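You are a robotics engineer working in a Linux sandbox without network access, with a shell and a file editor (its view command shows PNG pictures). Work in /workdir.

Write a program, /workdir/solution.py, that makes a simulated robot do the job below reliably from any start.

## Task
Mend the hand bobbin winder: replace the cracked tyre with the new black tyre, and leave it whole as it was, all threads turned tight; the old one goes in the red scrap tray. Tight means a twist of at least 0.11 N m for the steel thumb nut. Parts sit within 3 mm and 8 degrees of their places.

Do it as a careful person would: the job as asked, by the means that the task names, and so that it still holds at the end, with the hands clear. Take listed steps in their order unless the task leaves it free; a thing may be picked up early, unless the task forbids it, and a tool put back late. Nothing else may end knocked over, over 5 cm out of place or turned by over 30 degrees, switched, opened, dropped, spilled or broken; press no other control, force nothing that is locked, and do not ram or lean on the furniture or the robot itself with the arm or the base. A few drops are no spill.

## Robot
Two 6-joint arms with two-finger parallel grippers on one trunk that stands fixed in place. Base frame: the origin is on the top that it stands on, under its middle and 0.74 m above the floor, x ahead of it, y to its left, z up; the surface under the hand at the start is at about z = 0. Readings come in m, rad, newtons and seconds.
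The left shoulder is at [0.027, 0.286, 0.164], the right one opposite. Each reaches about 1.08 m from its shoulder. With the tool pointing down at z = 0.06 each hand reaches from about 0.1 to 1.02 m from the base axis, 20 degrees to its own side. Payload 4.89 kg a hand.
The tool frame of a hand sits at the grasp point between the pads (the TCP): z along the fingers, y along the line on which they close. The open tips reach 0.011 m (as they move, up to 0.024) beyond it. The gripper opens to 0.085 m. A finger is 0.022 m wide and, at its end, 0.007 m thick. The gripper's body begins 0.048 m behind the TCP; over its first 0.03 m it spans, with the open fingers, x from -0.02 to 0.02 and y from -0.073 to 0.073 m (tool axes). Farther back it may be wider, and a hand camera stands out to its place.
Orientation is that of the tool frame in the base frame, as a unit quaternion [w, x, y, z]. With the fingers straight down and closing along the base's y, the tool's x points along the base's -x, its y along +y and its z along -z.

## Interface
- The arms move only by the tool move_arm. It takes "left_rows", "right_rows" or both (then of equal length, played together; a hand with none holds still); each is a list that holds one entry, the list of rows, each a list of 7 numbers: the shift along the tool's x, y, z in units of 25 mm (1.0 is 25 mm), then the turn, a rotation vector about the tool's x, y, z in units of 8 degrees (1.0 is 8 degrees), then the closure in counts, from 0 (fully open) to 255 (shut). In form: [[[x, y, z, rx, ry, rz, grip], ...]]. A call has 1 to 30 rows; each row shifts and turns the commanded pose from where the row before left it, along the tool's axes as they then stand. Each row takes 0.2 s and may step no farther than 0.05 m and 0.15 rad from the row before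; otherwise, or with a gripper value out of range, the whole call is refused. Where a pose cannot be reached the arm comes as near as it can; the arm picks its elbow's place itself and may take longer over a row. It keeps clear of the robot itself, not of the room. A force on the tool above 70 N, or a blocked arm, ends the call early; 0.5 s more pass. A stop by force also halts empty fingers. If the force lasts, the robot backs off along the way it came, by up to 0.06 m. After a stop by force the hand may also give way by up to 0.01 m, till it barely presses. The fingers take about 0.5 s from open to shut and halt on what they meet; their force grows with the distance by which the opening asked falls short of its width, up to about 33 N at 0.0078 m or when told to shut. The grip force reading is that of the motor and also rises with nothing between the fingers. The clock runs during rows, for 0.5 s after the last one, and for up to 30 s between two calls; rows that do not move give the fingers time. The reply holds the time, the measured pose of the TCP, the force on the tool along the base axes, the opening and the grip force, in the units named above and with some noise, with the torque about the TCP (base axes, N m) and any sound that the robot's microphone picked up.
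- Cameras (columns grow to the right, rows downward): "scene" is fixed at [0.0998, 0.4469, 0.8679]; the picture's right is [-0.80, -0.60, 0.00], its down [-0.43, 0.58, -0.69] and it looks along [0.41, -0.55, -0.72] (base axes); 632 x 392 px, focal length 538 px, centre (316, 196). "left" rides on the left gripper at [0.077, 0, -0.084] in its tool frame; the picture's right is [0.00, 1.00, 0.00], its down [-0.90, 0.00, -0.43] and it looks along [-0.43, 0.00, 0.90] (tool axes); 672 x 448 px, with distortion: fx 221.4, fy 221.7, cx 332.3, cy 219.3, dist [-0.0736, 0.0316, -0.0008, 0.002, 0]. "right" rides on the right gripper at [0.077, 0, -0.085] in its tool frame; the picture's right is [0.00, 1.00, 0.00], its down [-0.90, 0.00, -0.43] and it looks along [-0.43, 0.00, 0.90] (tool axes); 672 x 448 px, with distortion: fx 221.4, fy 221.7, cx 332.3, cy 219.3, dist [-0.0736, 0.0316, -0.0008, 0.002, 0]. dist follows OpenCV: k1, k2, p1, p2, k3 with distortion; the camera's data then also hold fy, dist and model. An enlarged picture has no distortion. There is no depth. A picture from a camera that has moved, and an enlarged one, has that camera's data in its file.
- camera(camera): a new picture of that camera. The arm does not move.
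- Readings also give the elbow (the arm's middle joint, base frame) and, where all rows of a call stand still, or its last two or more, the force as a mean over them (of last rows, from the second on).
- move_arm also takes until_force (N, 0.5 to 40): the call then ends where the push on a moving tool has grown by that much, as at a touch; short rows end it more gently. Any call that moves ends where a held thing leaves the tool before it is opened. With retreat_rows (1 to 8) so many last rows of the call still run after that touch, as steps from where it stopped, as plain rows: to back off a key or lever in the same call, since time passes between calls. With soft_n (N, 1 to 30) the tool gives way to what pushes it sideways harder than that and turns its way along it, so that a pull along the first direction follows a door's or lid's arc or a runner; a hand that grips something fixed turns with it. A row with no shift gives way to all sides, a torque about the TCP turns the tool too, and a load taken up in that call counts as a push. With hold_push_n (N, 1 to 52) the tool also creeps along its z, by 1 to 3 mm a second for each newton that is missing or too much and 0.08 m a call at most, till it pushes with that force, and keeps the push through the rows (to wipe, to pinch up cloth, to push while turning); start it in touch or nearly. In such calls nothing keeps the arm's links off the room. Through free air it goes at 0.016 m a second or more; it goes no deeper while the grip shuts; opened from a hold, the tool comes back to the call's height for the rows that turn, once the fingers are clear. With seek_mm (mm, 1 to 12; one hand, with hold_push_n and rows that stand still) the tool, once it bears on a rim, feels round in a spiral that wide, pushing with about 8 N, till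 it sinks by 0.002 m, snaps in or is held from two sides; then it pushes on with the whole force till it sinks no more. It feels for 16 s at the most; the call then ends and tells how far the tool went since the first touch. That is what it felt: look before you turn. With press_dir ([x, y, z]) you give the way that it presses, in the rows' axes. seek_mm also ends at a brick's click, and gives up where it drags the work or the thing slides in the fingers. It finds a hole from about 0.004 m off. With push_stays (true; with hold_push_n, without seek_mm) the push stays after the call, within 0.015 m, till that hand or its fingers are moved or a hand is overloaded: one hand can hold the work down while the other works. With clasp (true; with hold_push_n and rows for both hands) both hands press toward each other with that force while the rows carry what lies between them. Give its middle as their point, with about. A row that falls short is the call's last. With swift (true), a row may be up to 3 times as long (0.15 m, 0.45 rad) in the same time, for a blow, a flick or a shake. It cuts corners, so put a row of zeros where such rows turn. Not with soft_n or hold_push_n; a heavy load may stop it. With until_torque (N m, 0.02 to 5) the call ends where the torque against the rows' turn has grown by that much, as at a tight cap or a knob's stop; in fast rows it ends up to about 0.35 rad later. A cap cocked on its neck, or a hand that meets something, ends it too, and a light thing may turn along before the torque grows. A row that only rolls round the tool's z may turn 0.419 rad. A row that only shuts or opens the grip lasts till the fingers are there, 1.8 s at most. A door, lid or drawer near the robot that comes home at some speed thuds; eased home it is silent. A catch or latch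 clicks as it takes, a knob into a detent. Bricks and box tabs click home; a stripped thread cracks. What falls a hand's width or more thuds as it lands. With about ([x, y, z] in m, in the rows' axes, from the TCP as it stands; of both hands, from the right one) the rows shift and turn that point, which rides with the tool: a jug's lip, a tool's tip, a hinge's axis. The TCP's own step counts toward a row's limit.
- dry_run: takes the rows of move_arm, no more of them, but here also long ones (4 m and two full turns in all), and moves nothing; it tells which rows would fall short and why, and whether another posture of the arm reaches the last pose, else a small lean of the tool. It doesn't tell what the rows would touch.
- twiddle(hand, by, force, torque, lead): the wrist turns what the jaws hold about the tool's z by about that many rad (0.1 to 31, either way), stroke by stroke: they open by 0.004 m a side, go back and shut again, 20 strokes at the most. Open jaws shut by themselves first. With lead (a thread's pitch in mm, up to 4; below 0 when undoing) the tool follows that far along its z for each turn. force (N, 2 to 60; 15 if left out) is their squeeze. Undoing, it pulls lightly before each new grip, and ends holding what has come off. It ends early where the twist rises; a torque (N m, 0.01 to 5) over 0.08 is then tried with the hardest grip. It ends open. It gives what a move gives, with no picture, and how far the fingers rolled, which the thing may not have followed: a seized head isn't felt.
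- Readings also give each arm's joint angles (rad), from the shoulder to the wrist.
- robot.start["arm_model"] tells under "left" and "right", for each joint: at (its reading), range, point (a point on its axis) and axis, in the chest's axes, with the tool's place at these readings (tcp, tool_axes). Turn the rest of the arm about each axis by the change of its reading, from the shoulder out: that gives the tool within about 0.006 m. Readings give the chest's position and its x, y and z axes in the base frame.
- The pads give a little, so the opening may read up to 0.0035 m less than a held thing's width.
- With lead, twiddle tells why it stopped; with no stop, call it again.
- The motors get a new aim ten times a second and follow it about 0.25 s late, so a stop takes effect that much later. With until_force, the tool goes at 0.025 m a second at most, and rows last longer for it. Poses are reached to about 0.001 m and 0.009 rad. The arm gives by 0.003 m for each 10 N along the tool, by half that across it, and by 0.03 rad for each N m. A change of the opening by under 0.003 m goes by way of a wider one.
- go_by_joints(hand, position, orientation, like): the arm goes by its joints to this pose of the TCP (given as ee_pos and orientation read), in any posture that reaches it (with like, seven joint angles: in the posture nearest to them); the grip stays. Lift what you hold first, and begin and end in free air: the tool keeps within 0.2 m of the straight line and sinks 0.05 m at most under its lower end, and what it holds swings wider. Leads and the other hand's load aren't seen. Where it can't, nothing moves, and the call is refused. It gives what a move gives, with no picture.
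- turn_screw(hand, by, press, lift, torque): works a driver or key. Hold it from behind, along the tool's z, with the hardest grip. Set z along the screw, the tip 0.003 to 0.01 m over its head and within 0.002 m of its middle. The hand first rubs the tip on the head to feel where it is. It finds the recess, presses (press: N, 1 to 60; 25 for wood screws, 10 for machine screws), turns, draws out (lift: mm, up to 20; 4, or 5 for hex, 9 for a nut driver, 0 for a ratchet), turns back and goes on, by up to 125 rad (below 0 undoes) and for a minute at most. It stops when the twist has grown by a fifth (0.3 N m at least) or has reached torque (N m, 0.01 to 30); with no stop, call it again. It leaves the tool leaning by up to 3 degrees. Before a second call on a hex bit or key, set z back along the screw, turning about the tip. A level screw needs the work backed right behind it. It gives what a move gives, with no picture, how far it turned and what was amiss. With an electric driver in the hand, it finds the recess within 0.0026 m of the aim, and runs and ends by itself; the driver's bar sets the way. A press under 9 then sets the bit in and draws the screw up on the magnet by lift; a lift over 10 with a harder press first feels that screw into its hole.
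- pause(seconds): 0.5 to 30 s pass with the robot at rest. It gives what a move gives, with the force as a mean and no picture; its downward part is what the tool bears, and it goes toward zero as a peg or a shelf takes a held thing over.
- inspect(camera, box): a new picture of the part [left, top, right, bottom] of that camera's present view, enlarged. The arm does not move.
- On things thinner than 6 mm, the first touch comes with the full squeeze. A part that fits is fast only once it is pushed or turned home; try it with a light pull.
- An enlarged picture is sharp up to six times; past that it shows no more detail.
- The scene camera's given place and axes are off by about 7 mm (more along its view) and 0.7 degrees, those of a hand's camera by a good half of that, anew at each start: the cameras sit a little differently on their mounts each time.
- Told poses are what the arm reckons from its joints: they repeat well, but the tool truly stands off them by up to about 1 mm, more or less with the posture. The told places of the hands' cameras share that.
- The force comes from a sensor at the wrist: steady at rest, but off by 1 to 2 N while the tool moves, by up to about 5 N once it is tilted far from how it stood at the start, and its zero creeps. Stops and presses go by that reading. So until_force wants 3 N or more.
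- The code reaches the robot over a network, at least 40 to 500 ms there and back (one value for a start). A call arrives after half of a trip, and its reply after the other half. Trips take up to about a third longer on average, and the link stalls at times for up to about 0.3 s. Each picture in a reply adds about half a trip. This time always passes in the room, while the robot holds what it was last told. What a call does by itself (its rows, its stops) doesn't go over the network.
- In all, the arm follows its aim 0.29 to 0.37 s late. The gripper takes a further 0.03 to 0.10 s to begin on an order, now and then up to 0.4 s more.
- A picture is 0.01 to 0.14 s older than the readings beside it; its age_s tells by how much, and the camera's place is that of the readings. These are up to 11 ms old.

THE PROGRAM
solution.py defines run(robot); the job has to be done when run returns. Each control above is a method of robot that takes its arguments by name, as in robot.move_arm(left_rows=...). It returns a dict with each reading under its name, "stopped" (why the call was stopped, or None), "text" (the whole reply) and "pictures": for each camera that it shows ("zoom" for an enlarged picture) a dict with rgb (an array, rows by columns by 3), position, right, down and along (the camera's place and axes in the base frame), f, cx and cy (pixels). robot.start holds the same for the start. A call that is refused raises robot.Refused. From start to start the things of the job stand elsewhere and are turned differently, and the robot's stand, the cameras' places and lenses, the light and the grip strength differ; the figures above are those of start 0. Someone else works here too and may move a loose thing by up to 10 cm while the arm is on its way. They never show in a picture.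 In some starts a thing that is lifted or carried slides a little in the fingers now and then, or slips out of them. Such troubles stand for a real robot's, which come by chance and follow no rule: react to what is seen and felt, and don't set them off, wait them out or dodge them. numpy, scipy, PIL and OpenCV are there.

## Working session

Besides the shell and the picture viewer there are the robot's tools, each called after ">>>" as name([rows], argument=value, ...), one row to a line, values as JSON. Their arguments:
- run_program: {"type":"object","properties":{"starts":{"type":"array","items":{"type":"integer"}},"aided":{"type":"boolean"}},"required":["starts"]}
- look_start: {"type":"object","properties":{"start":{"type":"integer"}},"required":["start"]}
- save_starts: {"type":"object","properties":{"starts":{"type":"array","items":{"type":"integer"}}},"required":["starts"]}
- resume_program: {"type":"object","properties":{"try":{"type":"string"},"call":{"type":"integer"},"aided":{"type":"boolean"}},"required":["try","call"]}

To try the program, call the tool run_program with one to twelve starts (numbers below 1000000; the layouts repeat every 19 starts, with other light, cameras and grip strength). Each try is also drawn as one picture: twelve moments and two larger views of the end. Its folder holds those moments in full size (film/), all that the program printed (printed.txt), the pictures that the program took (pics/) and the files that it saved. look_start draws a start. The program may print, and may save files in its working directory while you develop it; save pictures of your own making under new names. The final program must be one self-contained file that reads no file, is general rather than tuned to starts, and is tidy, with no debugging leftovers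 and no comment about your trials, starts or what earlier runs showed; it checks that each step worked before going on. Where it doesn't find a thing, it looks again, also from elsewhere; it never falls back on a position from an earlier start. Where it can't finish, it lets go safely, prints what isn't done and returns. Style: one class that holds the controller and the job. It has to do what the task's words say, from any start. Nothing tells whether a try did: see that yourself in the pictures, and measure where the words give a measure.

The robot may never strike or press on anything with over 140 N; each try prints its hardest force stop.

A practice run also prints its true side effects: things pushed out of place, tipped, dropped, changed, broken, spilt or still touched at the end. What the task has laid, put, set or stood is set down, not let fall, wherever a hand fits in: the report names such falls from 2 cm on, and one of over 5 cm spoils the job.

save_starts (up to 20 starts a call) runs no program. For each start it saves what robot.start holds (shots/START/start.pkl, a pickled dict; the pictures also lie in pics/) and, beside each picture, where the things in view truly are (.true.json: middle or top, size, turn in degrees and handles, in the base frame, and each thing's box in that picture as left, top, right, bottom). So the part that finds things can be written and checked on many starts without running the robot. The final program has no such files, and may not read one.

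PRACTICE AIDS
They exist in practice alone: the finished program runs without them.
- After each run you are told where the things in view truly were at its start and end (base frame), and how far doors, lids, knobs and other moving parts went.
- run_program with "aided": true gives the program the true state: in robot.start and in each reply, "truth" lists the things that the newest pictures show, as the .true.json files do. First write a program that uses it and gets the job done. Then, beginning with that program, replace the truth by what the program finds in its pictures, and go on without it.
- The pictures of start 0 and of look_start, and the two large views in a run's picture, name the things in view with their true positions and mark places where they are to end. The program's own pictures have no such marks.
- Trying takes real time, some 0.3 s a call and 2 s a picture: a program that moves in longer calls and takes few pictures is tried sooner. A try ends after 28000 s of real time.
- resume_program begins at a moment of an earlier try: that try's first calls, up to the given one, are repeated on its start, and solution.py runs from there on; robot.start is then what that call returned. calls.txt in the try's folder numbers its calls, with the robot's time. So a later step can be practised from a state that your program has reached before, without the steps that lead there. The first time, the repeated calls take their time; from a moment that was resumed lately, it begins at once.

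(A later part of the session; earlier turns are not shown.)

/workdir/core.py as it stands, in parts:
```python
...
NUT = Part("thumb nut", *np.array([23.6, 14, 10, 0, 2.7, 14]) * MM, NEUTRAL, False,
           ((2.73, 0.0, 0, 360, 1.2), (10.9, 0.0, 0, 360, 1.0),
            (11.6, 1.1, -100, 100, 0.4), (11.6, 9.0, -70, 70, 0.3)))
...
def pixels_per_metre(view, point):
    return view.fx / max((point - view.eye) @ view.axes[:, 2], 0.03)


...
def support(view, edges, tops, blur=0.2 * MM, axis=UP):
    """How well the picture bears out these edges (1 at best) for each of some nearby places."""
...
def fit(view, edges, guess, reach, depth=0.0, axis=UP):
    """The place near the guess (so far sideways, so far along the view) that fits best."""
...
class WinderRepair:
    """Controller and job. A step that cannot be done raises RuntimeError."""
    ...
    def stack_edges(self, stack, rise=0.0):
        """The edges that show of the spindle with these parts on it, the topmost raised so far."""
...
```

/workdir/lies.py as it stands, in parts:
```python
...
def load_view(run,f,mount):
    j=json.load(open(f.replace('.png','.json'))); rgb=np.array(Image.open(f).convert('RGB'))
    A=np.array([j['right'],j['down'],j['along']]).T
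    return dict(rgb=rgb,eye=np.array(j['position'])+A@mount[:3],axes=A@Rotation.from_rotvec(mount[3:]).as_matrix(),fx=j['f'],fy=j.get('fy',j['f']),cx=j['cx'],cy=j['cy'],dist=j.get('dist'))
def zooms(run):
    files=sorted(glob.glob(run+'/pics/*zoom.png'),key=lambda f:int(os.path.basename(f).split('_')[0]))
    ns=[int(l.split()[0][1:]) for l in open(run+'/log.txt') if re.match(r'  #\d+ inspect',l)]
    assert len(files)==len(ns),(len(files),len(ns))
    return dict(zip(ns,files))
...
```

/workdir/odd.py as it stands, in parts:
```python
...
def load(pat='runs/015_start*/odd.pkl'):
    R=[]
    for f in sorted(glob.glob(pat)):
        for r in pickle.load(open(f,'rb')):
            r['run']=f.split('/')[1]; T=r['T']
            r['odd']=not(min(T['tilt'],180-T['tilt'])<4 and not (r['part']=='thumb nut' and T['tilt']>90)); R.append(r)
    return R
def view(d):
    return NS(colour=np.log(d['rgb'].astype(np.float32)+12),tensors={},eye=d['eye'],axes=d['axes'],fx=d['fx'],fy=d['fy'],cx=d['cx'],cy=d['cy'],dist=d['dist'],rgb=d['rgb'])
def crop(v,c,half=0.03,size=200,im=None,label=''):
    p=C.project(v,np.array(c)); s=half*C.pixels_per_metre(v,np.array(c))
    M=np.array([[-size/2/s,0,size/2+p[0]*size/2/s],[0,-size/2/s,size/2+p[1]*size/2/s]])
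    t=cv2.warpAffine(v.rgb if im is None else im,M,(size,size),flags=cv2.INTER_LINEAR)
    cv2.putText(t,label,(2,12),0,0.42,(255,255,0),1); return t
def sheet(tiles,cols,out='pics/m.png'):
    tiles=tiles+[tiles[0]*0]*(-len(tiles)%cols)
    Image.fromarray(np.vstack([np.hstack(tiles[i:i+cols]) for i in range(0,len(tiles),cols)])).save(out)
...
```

```bash
cd /workdir && grep -n "passed its limit\|blocked" runs/016_start{0,1,2,9}/log.txt | cut -c1-175 | awk 'NR<=22 || NR%6==0'; echo; grep -n "spindle \['cracked tyre' 'flange' 'bobbin' 'thumb nut'\]\|spindle \[cracked tyre flange bobbin thumb nut\]" runs/016_start*/log.txt | cut -c1-150; tail -32 runs/016_start17/log.txt | cut -c1-200
```

```text
runs/016_start0/log.txt:243:  #174 move_arm t=477.4 n=25 p=[0.6564, -0.4206, 0.1148] j7=-1.218 F=[1.3, -1.6, -0.6] Tz=0.12 gap=0.0452 STOP stopped in row 19 (right hand): the 
runs/016_start0/log.txt:247:  #177 move_arm t=482.2 n=30 p=[0.6985, -0.4863, 0.1168] j7=0.363 F=[-0.8, -0.9, 0.4] Tz=0.02 gap=0.0452 STOP stopped in row 14 (right hand): the a
runs/016_start0/log.txt:651:  #453 move_arm t=958.8 n=14 p=[0.6005, 0.2281, 0.1217] j7=-2.637 F=[0.0, -13.4, 1.6] Tz=0.28 gap=0.0448 STOP stopped in row 14 (right hand): the f
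runs/016_start1/log.txt:219:  #156 move_arm t=435.4 n=24 p=[0.6203, 0.1713, 0.2012] j7=-1.431 F=[-3.9, -4.0, 4.8] Tz=0.02 gap=0.0366 STOP stopped in row 19 (right hand): the f
runs/016_start1/log.txt:223:  #159 move_arm t=438.9 n=7 p=[0.6249, 0.1868, 0.203] j7=-1.58 F=[-3.1, -3.2, 2.8] Tz=0.08 gap=0.0437 STOP stopped in row 3 (right hand): the force
runs/016_start1/log.txt:290:  #205 move_arm t=520.7 n=26 p=[0.5498, 0.0418, 0.1325] j7=-1.14 F=[-4.4, 1.7, 3.7] Tz=0.07 gap=0.0462 STOP stopped in row 13 (right hand): the for
runs/016_start1/log.txt:295:  #208 move_arm t=523.9 n=15 p=[0.5626, 0.0067, 0.1467] j7=-0.911 F=[-10.6, -6.9, 13.1] Tz=-0.17 gap=0.0396 STOP stopped in row 5 (right hand): the
runs/016_start1/log.txt:299:  #211 move_arm t=527.7 n=13 p=[0.5683, -0.0098, 0.1535] j7=-1.169 F=[-2.2, -0.9, 5.1] Tz=-0.03 gap=0.0444 STOP stopped in row 4 (right hand): the 
runs/016_start1/log.txt:614:  #433 move_arm t=828.6 n=24 p=[0.5445, -0.0613, 0.1314] j7=-0.639 F=[-2.0, 0.2, 2.4] Tz=-0.04 gap=0.0455 STOP stopped in row 15 (right hand): the 
runs/016_start2/log.txt:272:  #195 move_arm t=526.8 n=4 p=[0.6591, -0.3977, 0.1148] j7=0.058 F=[-1.8, 0.8, -0.1] Tz=-0.01 gap=0.0452 STOP stopped in row 3 (right hand): the ar
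runs/016_start2/log.txt:298:  #212 move_arm t=556.5 n=14 p=[0.5594, 0.1926, 0.1337] j7=-2.393 F=[-7.7, 1.1, 2.9] Tz=-0.07 gap=0.0456 STOP stopped in row 12 (right hand): the f
runs/016_start2/log.txt:302:  #215 move_arm t=559.5 n=5 p=[0.5627, 0.2026, 0.1377] j7=-2.354 F=[-8.0, 1.3, 3.6] Tz=-0.05 gap=0.046 STOP stopped in row 3 (right hand): the forc
runs/016_start9/log.txt:282:  #234 move_arm t=469.9 n=18 p=[0.509, 0.1222, 0.1332] j7=-2.342 F=[-3.7, -0.7, 2.9] Tz=-0.05 gap=0.04 STOP stopped in row 13 (right hand): the for
runs/016_start9/log.txt:286:  #237 move_arm t=473.7 n=8 p=[0.5167, 0.134, 0.1404] j7=-2.327 F=[-3.8, -0.7, 3.1] Tz=-0.01 gap=0.0455 STOP stopped in row 3 (right hand): the for
runs/016_start9/log.txt:291:  #240 move_arm t=477.4 n=9 p=[0.5196, 0.1417, 0.1456] j7=-2.293 F=[-3.7, -1.0, 4.5] Tz=-0.05 gap=0.0409 STOP stopped in row 3 (right hand): the fo
runs/016_start9/log.txt:295:  #243 move_arm t=481.2 n=9 p=[0.5255, 0.1489, 0.1515] j7=-2.271 F=[-3.0, 0.0, 3.6] Tz=-0.01 gap=0.0455 STOP stopped in row 3 (right hand): the for
runs/016_start9/log.txt:348:  #280 move_arm t=556.1 n=23 p=[0.5818, -0.0891, 0.2297] j7=-1.23 F=[1.3, 0.0, 2.4] Tz=-0.11 gap=0.042 STOP stopped in row 16 (right hand): the for
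runs/016_start9/log.txt:352:  #283 move_arm t=560.3 n=9 p=[0.5863, -0.0896, 0.2314] j7=-1.333 F=[-5.5, -2.1, 2.5] Tz=-0.05 gap=0.0389 STOP stopped in row 3 (right hand): the f
runs/016_start9/log.txt:357:  #286 move_arm t=564.6 n=12 p=[0.591, -0.0677, 0.2347] j7=-1.447 F=[-1.6, 0.9, 5.4] Tz=0.0 gap=0.042 STOP stopped in row 3 (right hand): the force
runs/016_start9/log.txt:361:  #289 move_arm t=569.1 n=12 p=[0.5964, -0.0505, 0.2376] j7=-1.536 F=[-4.1, 0.1, 2.7] Tz=0.02 gap=0.0409 STOP stopped in row 3 (right hand): the fo
runs/016_start9/log.txt:366:  #292 move_arm t=573.4 n=9 p=[0.6004, -0.049, 0.2401] j7=-1.616 F=[-3.0, -1.4, 4.7] Tz=-0.06 gap=0.0432 STOP stopped in row 3 (right hand): the fo
runs/016_start9/log.txt:370:  #295 move_arm t=578.1 n=9 p=[0.6047, -0.0487, 0.2425] j7=-1.738 F=[-2.5, -1.9, 1.7] Tz=0.12 gap=0.0467 STOP stopped in row 3 (right hand): the fo
runs/016_start9/log.txt:379:  #301 move_arm t=587.2 n=18 p=[0.5984, -0.0593, 0.2476] j7=-1.466 F=[-8.6, -5.7, 3.5] Tz=-0.09 gap=0.0496 STOP stopped in row 4 (right hand): the 
runs/016_start9/log.txt:1442:  #1129 move_arm t=1779.2 n=17 p=[0.5224, 0.0163, 0.1571] j7=-1.428 F=[-4.0, -4.2, 6.3] Tz=-0.07 gap=0.0403 STOP stopped in row 4 (right hand): th
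runs/016_start9/log.txt:1612:  #1248 move_arm t=2015.6 n=20 p=[0.5257, -0.0458, 0.1529] j7=-0.326 F=[-3.0, 0.0, 5.1] Tz=-0.17 gap=0.0467 STOP stopped in row 3 (right hand): th
runs/016_start9/log.txt:1900:  #1472 move_arm t=2333.1 n=11 p=[0.5189, -0.0079, 0.1395] j7=-1.6 F=[-4.0, 1.9, 5.3] Tz=0.08 gap=0.0412 STOP stopped in row 3 (right hand): the f
runs/016_start9/log.txt:2117:  #1614 move_arm t=2626.2 n=12 p=[0.5085, 0.1068, 0.13] j7=-2.262 F=[-3.7, 1.8, 4.4] Tz=0.03 gap=0.038 STOP stopped in row 8 (right hand): the for

runs/016_start0/log.txt:43:60s spindle [cracked tyre flange bobbin thumb nut] [0.3729, -0.039, 0.0803] 0.337 5.000
runs/016_start0/log.txt:50:68s spindle [cracked tyre flange bobbin thumb nut] [0.373, -0.0359, 0.0803] 0.426 0.000
runs/016_start1/log.txt:43:61s spindle [cracked tyre flange bobbin thumb nut] [0.322, 0.0108, 0.0804] 0.402 5.000
runs/016_start1/log.txt:50:70s spindle [cracked tyre flange bobbin thumb nut] [0.3222, 0.0141, 0.0804] 0.351 0.200
runs/016_start17/log.txt:51:65s spindle [cracked tyre flange bobbin thumb nut] [0.3221, -0.1397, 0.0804] 0.401 5.000
runs/016_start17/log.txt:58:74s spindle [cracked tyre flange bobbin thumb nut] [0.3223, -0.1367, 0.0804] 0.222 -0.100
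runs/016_start2/log.txt:43:61s spindle [cracked tyre flange bobbin thumb nut] [0.3229, 0.061, 0.0804] 0.348 5.000
runs/016_start2/log.txt:50:71s spindle [cracked tyre flange bobbin thumb nut] [0.3229, 0.064, 0.0804] 0.411 -0.100
runs/016_start3/log.txt:43:59s spindle [cracked tyre flange bobbin thumb nut] [0.3735, -0.1405, 0.0803] 0.348 5.000
runs/016_start3/log.txt:50:68s spindle [cracked tyre flange bobbin thumb nut] [0.3734, -0.1371, 0.0803] 0.445 -0.200
runs/016_start9/log.txt:51:73s spindle [cracked tyre flange bobbin thumb nut] [0.2738, -0.0404, 0.08] 0.379 5.000
runs/016_start9/log.txt:58:84s spindle [cracked tyre flange bobbin thumb nut] [0.274, -0.0371, 0.08] 0.307 -0.100
  #1137 dry 'every row is in reach'
2267s bearing bobbin [0.3212, -0.1557, 0.0604] [0.0, 0.0, 1.0] 3.040 0.000 0.567 0.562
  #1138 move_arm t=2268.7 n=5 p=[0.3223, -0.1557, 0.1157] j7=-2.625 F=[1.4, 1.3, -0.8] Tz=0.02 gap=0.0344
  #1139 inspect black tyre[0.283, -0.372, 0.014]/0 brass flange[0.321, -0.157, 0.05]/0 teal bobbin[0.27, -0.273, 0.015]/180 nut[0.323, -0.247, 0.016]/0 cracked tyre[0.321, -0.157, 0.04]/0 base[0.318, 
2269s part bobbin [0.324, -0.1574, 0.0404] 0.137
  #1140 move_arm t=2270.8 n=1 p=[0.3216, -0.1562, 0.1155] j7=-2.625 F=[1.3, 0.8, -0.1] Tz=0.05 gap=0.0456
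  #1141 dry 'every row is in reach'
2271s bearing bobbin [0.3212, -0.1557, 0.1009] [0.0, 0.0, 1.0] -0.450 0.000 0.008 0.004
  #1142 move_arm t=2277.2 n=26 p=[0.3225, -0.1562, 0.1153] j7=0.867 F=[1.2, 0.6, -0.2] Tz=0.06 gap=0.0456
  #1143 inspect black tyre[0.283, -0.372, 0.014]/0 brass flange[0.321, -0.157, 0.05]/0 teal bobbin[0.27, -0.273, 0.015]/180 nut[0.323, -0.247, 0.016]/0 cracked tyre[0.321, -0.157, 0.04]/0 base[0.318, 
  #1144 dry 'every row is in reach'
2277s bearing bobbin [0.3212, -0.1557, 0.1009] [0.0, 0.0, 1.0] 1.295 0.000 0.004 0.004
  #1145 move_arm t=2281.5 n=14 p=[0.3212, -0.1553, 0.1152] j7=-0.873 F=[1.3, 0.1, -0.3] Tz=0.04 gap=0.0456
  #1146 inspect black tyre[0.283, -0.372, 0.014]/0 brass flange[0.321, -0.157, 0.05]/0 teal bobbin[0.27, -0.273, 0.015]/180 nut[0.323, -0.247, 0.016]/0 cracked tyre[0.321, -0.157, 0.04]/0 base[0.318, 
  #1147 dry 'every row is in reach'
2282s bearing bobbin [0.3212, -0.1557, 0.1009] [0.0, 0.0, 1.0] 2.866 0.000 0.005 0.002
  #1148 move_arm t=2285.6 n=13 p=[0.3211, -0.1553, 0.1156] j7=-2.438 F=[0.6, 0.4, -1.1] Tz=0.04 gap=0.0456
  #1149 inspect black tyre[0.283, -0.372, 0.014]/0 brass flange[0.321, -0.157, 0.05]/0 teal bobbin[0.27, -0.273, 0.015]/180 nut[0.323, -0.247, 0.016]/0 cracked tyre[0.321, -0.157, 0.04]/0 base[0.318, 
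2286s lie bobbin [0.298, -0.1339, 0.0388] [0.37, 0.92, 0.09] 0.286
  #1150 move_arm t=2293.7 n=1 p=[0.3211, -0.1553, 0.1156] j7=-2.438 F=[0.7, 0.1, -0.8] Tz=0.02 gap=0.0344
  #1151 dry 'every row is in reach'
2294s bearing bobbin [0.298, -0.1339, 0.0446] [0.37, 0.92, 0.09] 2.778 0.000 1.591 1.169
  #1152 move_arm t=2295.5 n=3 p=[0.2974, -0.1345, 0.1155] j7=-2.272 F=[1.1, 0.3, -0.8] Tz=0.06 gap=0.0344
  #1153 move_arm t=2296.8 n=2 p=[0.2976, -0.1332, 0.1156] j7=-2.269 F=[1.5, 0.6, -0.9] Tz=0.05 gap=0.0344
  #1154 move_arm t=2298.0 n=2 p=[0.2981, -0.134, 0.1129] j7=-2.272 F=[0.5, 0.7, -0.1] Tz=0.05 gap=0.0344
  #1155 move_arm t=2301.7 n=14 p=[0.2979, -0.1342, 0.066] j7=-2.274 F=[0.4, -0.2, 1.4] Tz=0.06 gap=0.0344 STOP stopped in row 14 (right hand): touch
2302s round bobbin [-0.04, -0.35, 6.92] 0.011 0.002
  #1156 move_arm t=2302.9 n=1 p=[0.299, -0.1332, 0.0667] j7=-2.271 F=[2.9, 1.8, 3.4] Tz=-0.03 gap=0.0092
  #1157 move_arm t=2304.2 n=11 p=[0.2985, -0.1333, 0.0696] j7=-2.267 F=[2.2, 1.1, -0.2] Tz=0.02 gap=0.0092 STOP stopped in row 3 (right hand): touch
  #1158 move_arm t=2305.5 n=1 p=[0.298, -0.134, 0.0696] j7=-2.276 F=[1.2, 0.6, -1.1] Tz=0.05 gap=0.0349
  #1159 move_arm t=2306.9 n=3 p=[0.2975, -0.1344, 0.1152] j7=-2.278 F=[1.3, 0.6, -1.1] Tz=0.04 gap=0.0349
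  #1160 move_arm t=2309.8 n=10 p=[0.3219, -0.1556, 0.2503] j7=-1.192 F=[1.0, 0.4, -0.6] Tz=0.05 gap=0.0349
```

```bash
cd /workdir && grep -h "sightings" runs/01[0-6]*/log.txt | awk '{print $3,$4,$5,$9,$10}' | cut -c1-60 | sort | head -70 | column -c 200; ls runs/016_start0/pics | head -20; cat runs/016_start17/printed.txt | head
```

```text
000_left.json
000_left.png
000_right.json
000_right.png
000_scene.json
000_scene.png
008_right.json
008_right.png
009_zoom.json
009_zoom.png
013_zoom.json
013_zoom.png
015_zoom.json
015_zoom.png
018_zoom.json
018_zoom.png
021_zoom.json
021_zoom.png
030_zoom.json
030_zoom.png
Stopped: the bobbin could not be laid flat. Not done: take off the bobbin, take off the flange, lay the cracked tyre in the tray, put on the new tyre, put back the flange, put back the bobbin, put back the nut, tighten the nut.bash: column: command not found
```

```bash
cd /workdir && cat > t21.py <<'E'
from lies import *
import odd
np.set_printoptions(precision=4,suppress=True)
tiles=[]
for run in sorted(glob.glob('runs/016_start*')):
    S=pickle.load(open(run+'/states.pkl','rb')); Z=zooms(run)
    lines=open(run+'/log.txt').read().split('\n')
    idx=[i for i,l in enumerate(lines) if 'spindle [cracked tyre flange bobbin thumb nut]' in l][1]
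    n=int(lines[idx-1].split()[0][1:]); st=S[n]
    v=odd.view(load_view(run,Z[n],st['mount']))
    top,s=C.fit(v,C.NUT.edges,st['spindle'],0.008)
    E=C.WinderRepair.stack_edges(None,[C.OLD_TYRE,C.FLANGE,C.BOBBIN,C.NUT])
    t2,s2=C.fit(v,E,st['spindle'],0.008)
    print(run,top,round(s,3),t2,round(s2,3),C.support(v,C.NUT.edges,t2))
    tiles.append(odd.crop(v,top,0.028,300))
odd.sheet(tiles,3)
E
python3 t21.py; grep -h "sightings" runs/01[0-6]*/log.txt | cut -c1-130 | head -40
```

```text
runs/016_start0 [ 0.373  -0.036   0.0803] 0.429 [ 0.373  -0.0359  0.0803] 0.473 [0.4255]
runs/016_start1 [0.3222 0.0144 0.0804] 0.357 [0.3222 0.0141 0.0804] 0.386 [0.3268]
runs/016_start17 [ 0.3223 -0.1364  0.0804] 0.282 [ 0.3223 -0.1367  0.0804] 0.323 [0.2416]
runs/016_start2 [0.3229 0.064  0.0804] 0.42 [0.3229 0.064  0.0804] 0.47 [0.4185]
runs/016_start3 [ 0.3734 -0.1373  0.0803] 0.45 [ 0.3734 -0.1372  0.0803] 0.486 [0.4448]
runs/016_start9 [ 0.274  -0.0369  0.08  ] 0.349 [ 0.274 -0.037  0.08 ] 0.375 [0.3304]
49s sightings new tyre [[0.750 [0.353, -0.262, 0.02]] [0.230 [0.349, -0.262, 0.02]] [0.190 [0.41, -0.076, 0.039]]]
49s sightings new tyre [[0.350 [0.375, -0.041, 0.039]] [0.250 [0.375, 0.033, 0.053]] [0.220 [0.374, 0.063, 0.053]]]
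49s sightings new tyre [[0.210 [0.411, 0.076, 0.039]] [0.200 [0.366, 0.196, 0.024]] [0.190 [0.332, 0.077, 0.039]]]
44s sightings new tyre [[0.200 [0.411, -0.176, 0.039]] [0.160 [0.331, -0.176, 0.039]] [0.140 [0.449, -0.174, 0.02]]]
44s sightings new tyre [[0.770 [0.47, -0.047, 0.02]] [0.430 [0.472, -0.047, 0.02]] [0.340 [0.376, -0.141, 0.039]]]
44s sightings new tyre [[0.220 [0.412, -0.022, 0.039]] [0.200 [0.366, 0.099, 0.024]] [0.180 [0.334, -0.022, 0.039]]]
49s sightings new tyre [[0.820 [0.246, -0.125, 0.02]] [0.230 [0.242, -0.115, 0.02]] [0.200 [0.107, -0.38, 0.011]]]
49s sightings new tyre [[0.820 [0.246, -0.125, 0.02]] [0.300 [0.222, -0.037, 0.039]] [0.290 [0.224, 0.034, 0.053]]]
49s sightings new tyre [[0.250 [0.263, 0.078, 0.039]] [0.210 [0.182, 0.078, 0.039]] [0.200 [0.213, 0.2, 0.024]]]
53s sightings new tyre [[0.760 [0.195, -0.274, 0.02]] [0.300 [0.195, -0.276, 0.02]] [0.200 [0.312, -0.079, 0.039]]]
53s sightings new tyre [[0.360 [0.277, -0.044, 0.039]] [0.240 [0.275, 0.031, 0.053]] [0.220 [0.312, 0.074, 0.039]]]
53s sightings new tyre [[0.210 [0.312, 0.073, 0.039]] [0.210 [0.265, 0.193, 0.024]] [0.200 [0.324, 0.193, 0.024]]]
53s sightings new tyre [[0.690 [0.237, -0.208, 0.02]] [0.180 [0.36, -0.025, 0.039]] [0.160 [0.28, -0.025, 0.039]]]
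53s sightings new tyre [[0.340 [0.323, 0.01, 0.039]] [0.260 [0.324, 0.084, 0.053]] [0.230 [0.322, 0.114, 0.053]]]
53s sightings new tyre [[0.220 [0.361, 0.127, 0.039]] [0.210 [0.315, 0.248, 0.024]] [0.190 [0.281, 0.127, 0.039]]]
53s sightings new tyre [[0.730 [0.278, -0.036, 0.02]] [0.200 [0.363, 0.024, 0.039]] [0.160 [0.283, 0.025, 0.039]]]
53s sightings new tyre [[0.720 [0.278, -0.036, 0.02]] [0.360 [0.326, 0.059, 0.039]] [0.260 [0.326, 0.134, 0.053]]]
53s sightings new tyre [[0.240 [0.364, 0.177, 0.039]] [0.200 [0.284, 0.177, 0.039]] [0.200 [0.317, 0.3, 0.024]]]
434s sightings flange [[0.540 [0.365, -0.105, 0.018]] [0.330 [0.305, -0.095, 0.018]] [0.300 [0.346, -0.048, 0.018]]]
434s sightings flange [[0.510 [0.325, 0.13, 0.051]] [0.330 [0.322, 0.064, 0.037]] [0.280 [0.346, -0.048, 0.018]]]
434s sightings flange [[0.350 [0.348, 0.337, 0.022]] [0.330 [0.348, 0.337, 0.022]] [0.210 [0.314, 0.296, 0.022]]]
458s sightings flange [[0.560 [0.364, -0.104, 0.018]] [0.350 [0.345, -0.049, 0.018]] [0.300 [0.305, -0.096, 0.018]]]
458s sightings flange [[0.390 [0.324, 0.131, 0.051]] [0.340 [0.345, -0.049, 0.018]] [0.310 [0.322, 0.058, 0.037]]]
458s sightings flange [[0.300 [0.347, 0.337, 0.022]] [0.280 [0.348, 0.337, 0.022]] [0.240 [0.282, 0.181, 0.037]]]
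480s sightings flange [[0.610 [0.365, -0.106, 0.018]] [0.390 [0.306, -0.096, 0.018]] [0.360 [0.346, -0.049, 0.018]]]
480s sightings flange [[0.380 [0.346, -0.049, 0.018]] [0.350 [0.348, -0.047, 0.018]] [0.340 [0.324, 0.127, 0.051]]]
480s sightings flange [[0.340 [0.348, 0.338, 0.022]] [0.320 [0.348, 0.338, 0.022]] [0.180 [0.368, 0.176, 0.037]]]
52s sightings new tyre [[0.190 [0.413, -0.177, 0.04]] [0.160 [0.333, -0.177, 0.04]] [0.140 [0.451, -0.175, 0.021]]]
52s sightings new tyre [[0.720 [0.271, -0.101, 0.021]] [0.350 [0.377, -0.141, 0.04]] [0.270 [0.377, -0.067, 0.054]]]
52s sightings new tyre [[0.220 [0.414, -0.023, 0.04]] [0.220 [0.366, 0.1, 0.025]] [0.210 [0.425, 0.1, 0.025]]]
461s sightings flange [[0.510 [0.414, -0.213, 0.019]] [0.450 [0.414, -0.212, 0.019]] [0.420 [0.434, -0.257, 0.019]]]
461s sightings flange [[0.510 [0.414, -0.213, 0.019]] [0.460 [0.374, -0.07, 0.052]] [0.410 [0.434, -0.257, 0.019]]]
461s sightings flange [[0.380 [0.393, 0.138, 0.023]] [0.360 [0.396, 0.138, 0.023]] [0.230 [0.363, 0.107, 0.023]]]
556s sightings thumb nut [[0.480 [0.381, -0.248, 0.025]] [0.190 [0.477, -0.529, 0.016]] [0.160 [0.384, -0.531, 0.016]]]
556s sightings thumb nut [[0.490 [0.381, -0.248, 0.025]] [0.420 [0.376, -0.14, 0.044]] [0.380 [0.374, -0.072, 0.058]]]
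556s sightings thumb nut [[0.290 [0.39, 0.136, 0.029]] [0.260 [0.396, 0.134, 0.029]] [0.260 [0.391, 0.128, 0.029]]]
47s sightings new tyre [[0.790 [0.364, -0.3, 0.021]] [0.210 [0.363, -0.126, 0.04]] [0.150 [0.282, -0.126, 0.04]]]
47s sightings new tyre [[0.320 [0.326, -0.091, 0.04]] [0.260 [0.326, -0.016, 0.054]] [0.230 [0.364, 0.027, 0.04]]]
47s sightings new tyre [[0.240 [0.364, 0.027, 0.04]] [0.190 [0.435, 0.379, 0.012]] [0.190 [0.283, 0.027, 0.04]]]
345s sightings cracked tyre [[0.760 [0.364, -0.3, 0.021]] [0.360 [0.386, -0.208, 0.021]] [0.320 [0.383, -0.21, 0.021]]]
```

View /workdir/pics/m.png

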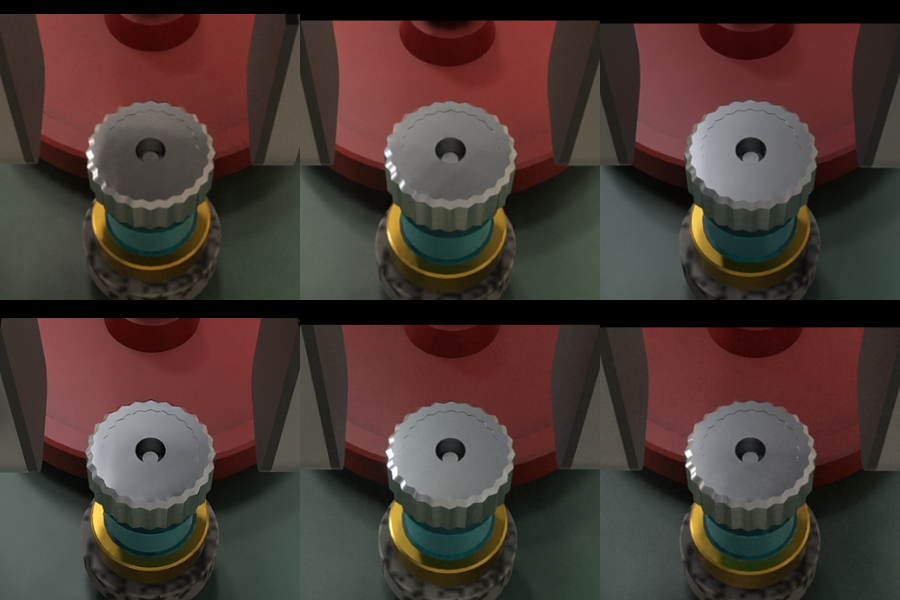

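```bash
cd /workdir && python3 - <<'E'
import glob,re,numpy as np
def st(name,v):
    v=np.sort(v); print(name,len(v),np.round(v[:8],3),np.round(np.median(v),3))
S={}
for f in glob.glob('runs/01[0-6]_*/log.txt'):
    for l in open(f):
        m=re.match(r'\d+s sighting \[.*\] (\S+)',l)
        if m: S.setdefault('calib',[]).append(float(m.group(1)))
        m=re.match(r'\d+s spindle \[(.*?)\] \[.*\] (\S+) (\S+)',l)
        if m and float(m.group(2))>0.2: S.setdefault('sp '+m.group(1),[]).append(float(m.group(2)))
        m=re.match(r'\d+s part (\D+) \[.*\] (\S+)',l)
        if m and float(m.group(2))>0.25 and '016' not in f: S.setdefault('part '+m.group(1),[]).append(float(m.group(2)))
for k in sorted(S): st(k,S[k])
E
cat > t22.py <<'E'
from lies import *
import odd
np.set_printoptions(precision=3,suppress=True)
for run in sorted(glob.glob('runs/016_start*')):
    S=pickle.load(open(run+'/states.pkl','rb')); Z=zooms(run)
    lines=open(run+'/log.txt').read().split('\n')
    idx=[i for i,l in enumerate(lines) if 'spindle [cracked tyre flange bobbin thumb nut]' in l][1]
    n=int(lines[idx-1].split()[0][1:]); st=S[n]
    v=odd.view(load_view(run,Z[n],st['mount']))
    top,s=C.fit(v,C.NUT.edges,st['spindle'],0.008)
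    print(run,C.pixels_per_metre(v,top)/1000)
    for blur in (0.2,0.35,0.5):
        print('  ',blur,[ (r,round(float(C.support(v,((r,0.0,0,360,1),),top,blur*0.001)[0]),2)) for r in (2.73,10.0,10.6,10.9,11.2,11.5)],C.support(v,C.NUT.edges,top,blur*0.001))
E
python3 t22.py
```

```text
calib 128 [0.318 0.332 0.332 0.334 0.342 0.344 0.344 0.347] 0.432
part bobbin 54 [0.57  0.592 0.599 0.615 0.621 0.625 0.625 0.627] 0.674
part cracked tyre 26 [0.356 0.385 0.396 0.401 0.421 0.423 0.432 0.441] 0.49
part flange 75 [0.557 0.562 0.566 0.58  0.581 0.587 0.587 0.594] 0.681
part new tyre 71 [0.565 0.581 0.603 0.62  0.623 0.626 0.642 0.646] 0.732
part thumb nut 64 [0.483 0.516 0.52  0.526 0.527 0.535 0.545 0.546] 0.589
sp  43 [0.246 0.254 0.335 0.343 0.351 0.353 0.353 0.354] 0.411
sp cracked tyre 51 [0.206 0.273 0.292 0.308 0.308 0.326 0.335 0.338] 0.383
sp cracked tyre flange 40 [0.401 0.404 0.41  0.413 0.416 0.419 0.428 0.439] 0.475
sp cracked tyre flange bobbin 40 [0.212 0.403 0.424 0.424 0.426 0.427 0.428 0.434] 0.466
sp cracked tyre flange bobbin thumb nut 38 [0.222 0.307 0.337 0.348 0.348 0.351 0.379 0.401] 0.448
sp new tyre 44 [0.202 0.317 0.321 0.329 0.33  0.333 0.336 0.336] 0.37
sp new tyre flange 37 [0.378 0.382 0.386 0.393 0.394 0.405 0.423 0.424] 0.456
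sp new tyre flange bobbin 46 [0.243 0.381 0.385 0.387 0.388 0.388 0.395 0.398] 0.44
sp new tyre flange bobbin thumb nut 73 [0.207 0.247 0.355 0.37  0.382 0.392 0.394 0.399] 0.437
runs/016_start0 6.1563788173337946
   0.2 [(2.73, 0.52), (10.0, 0.05), (10.6, 0.33), (10.9, 0.36), (11.2, 0.19), (11.5, 0.16)] [0.429]
   0.35 [(2.73, 0.49), (10.0, 0.15), (10.6, 0.4), (10.9, 0.39), (11.2, 0.28), (11.5, 0.28)] [0.433]
   0.5 [(2.73, 0.45), (10.0, 0.26), (10.6, 0.44), (10.9, 0.4), (11.2, 0.32), (11.5, 0.35)] [0.429]
runs/016_start1 6.168718359059232
   0.2 [(2.73, 0.55), (10.0, 0.02), (10.6, 0.12), (10.9, 0.26), (11.2, 0.29), (11.5, 0.2)] [0.357]
   0.35 [(2.73, 0.54), (10.0, 0.06), (10.6, 0.23), (10.9, 0.35), (11.2, 0.34), (11.5, 0.26)] [0.409]
   0.5 [(2.73, 0.51), (10.0, 0.08), (10.6, 0.29), (10.9, 0.36), (11.2, 0.34), (11.5, 0.3)] [0.416]
runs/016_start17 6.1608884080180735
   0.2 [(2.73, 0.5), (10.0, 0.06), (10.6, 0.03), (10.9, 0.15), (11.2, 0.29), (11.5, 0.27)] [0.282]
   0.35 [(2.73, 0.52), (10.0, 0.05), (10.6, 0.11), (10.9, 0.25), (11.2, 0.35), (11.5, 0.36)] [0.357]
   0.5 [(2.73, 0.51), (10.0, 0.02), (10.6, 0.19), (10.9, 0.31), (11.2, 0.39), (11.5, 0.44)] [0.402]
runs/016_start2 6.156298139692686
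   0.2 [(2.73, 0.56), (10.0, 0.04), (10.6, 0.14), (10.9, 0.34), (11.2, 0.28), (11.5, 0.15)] [0.42]
   0.35 [(2.73, 0.54), (10.0, 0.03), (10.6, 0.25), (10.9, 0.36), (11.2, 0.34), (11.5, 0.31)] [0.439]
   0.5 [(2.73, 0.51), (10.0, 0.07), (10.6, 0.31), (10.9, 0.39), (11.2, 0.41), (11.5, 0.43)] [0.45]
runs/016_start3 6.111987400151746
   0.2 [(2.73, 0.63), (10.0, 0.01), (10.6, 0.2), (10.9, 0.29), (11.2, 0.2), (11.5, 0.16)] [0.45]
   0.35 [(2.73, 0.59), (10.0, 0.04), (10.6, 0.25), (10.9, 0.29), (11.2, 0.27), (11.5, 0.3)] [0.446]
   0.5 [(2.73, 0.56), (10.0, 0.12), (10.6, 0.27), (10.9, 0.31), (11.2, 0.36), (11.5, 0.45)] [0.451]
runs/016_start9 6.136368487104021
   0.2 [(2.73, 0.57), (10.0, 0.02), (10.6, 0.08), (10.9, 0.23), (11.2, 0.25), (11.5, 0.17)] [0.349]
   0.35 [(2.73, 0.55), (10.0, 0.03), (10.6, 0.17), (10.9, 0.27), (11.2, 0.28), (11.5, 0.27)] [0.382]
   0.5 [(2.73, 0.52), (10.0, 0.05), (10.6, 0.23), (10.9, 0.29), (11.2, 0.32), (11.5, 0.36)] [0.403]
```

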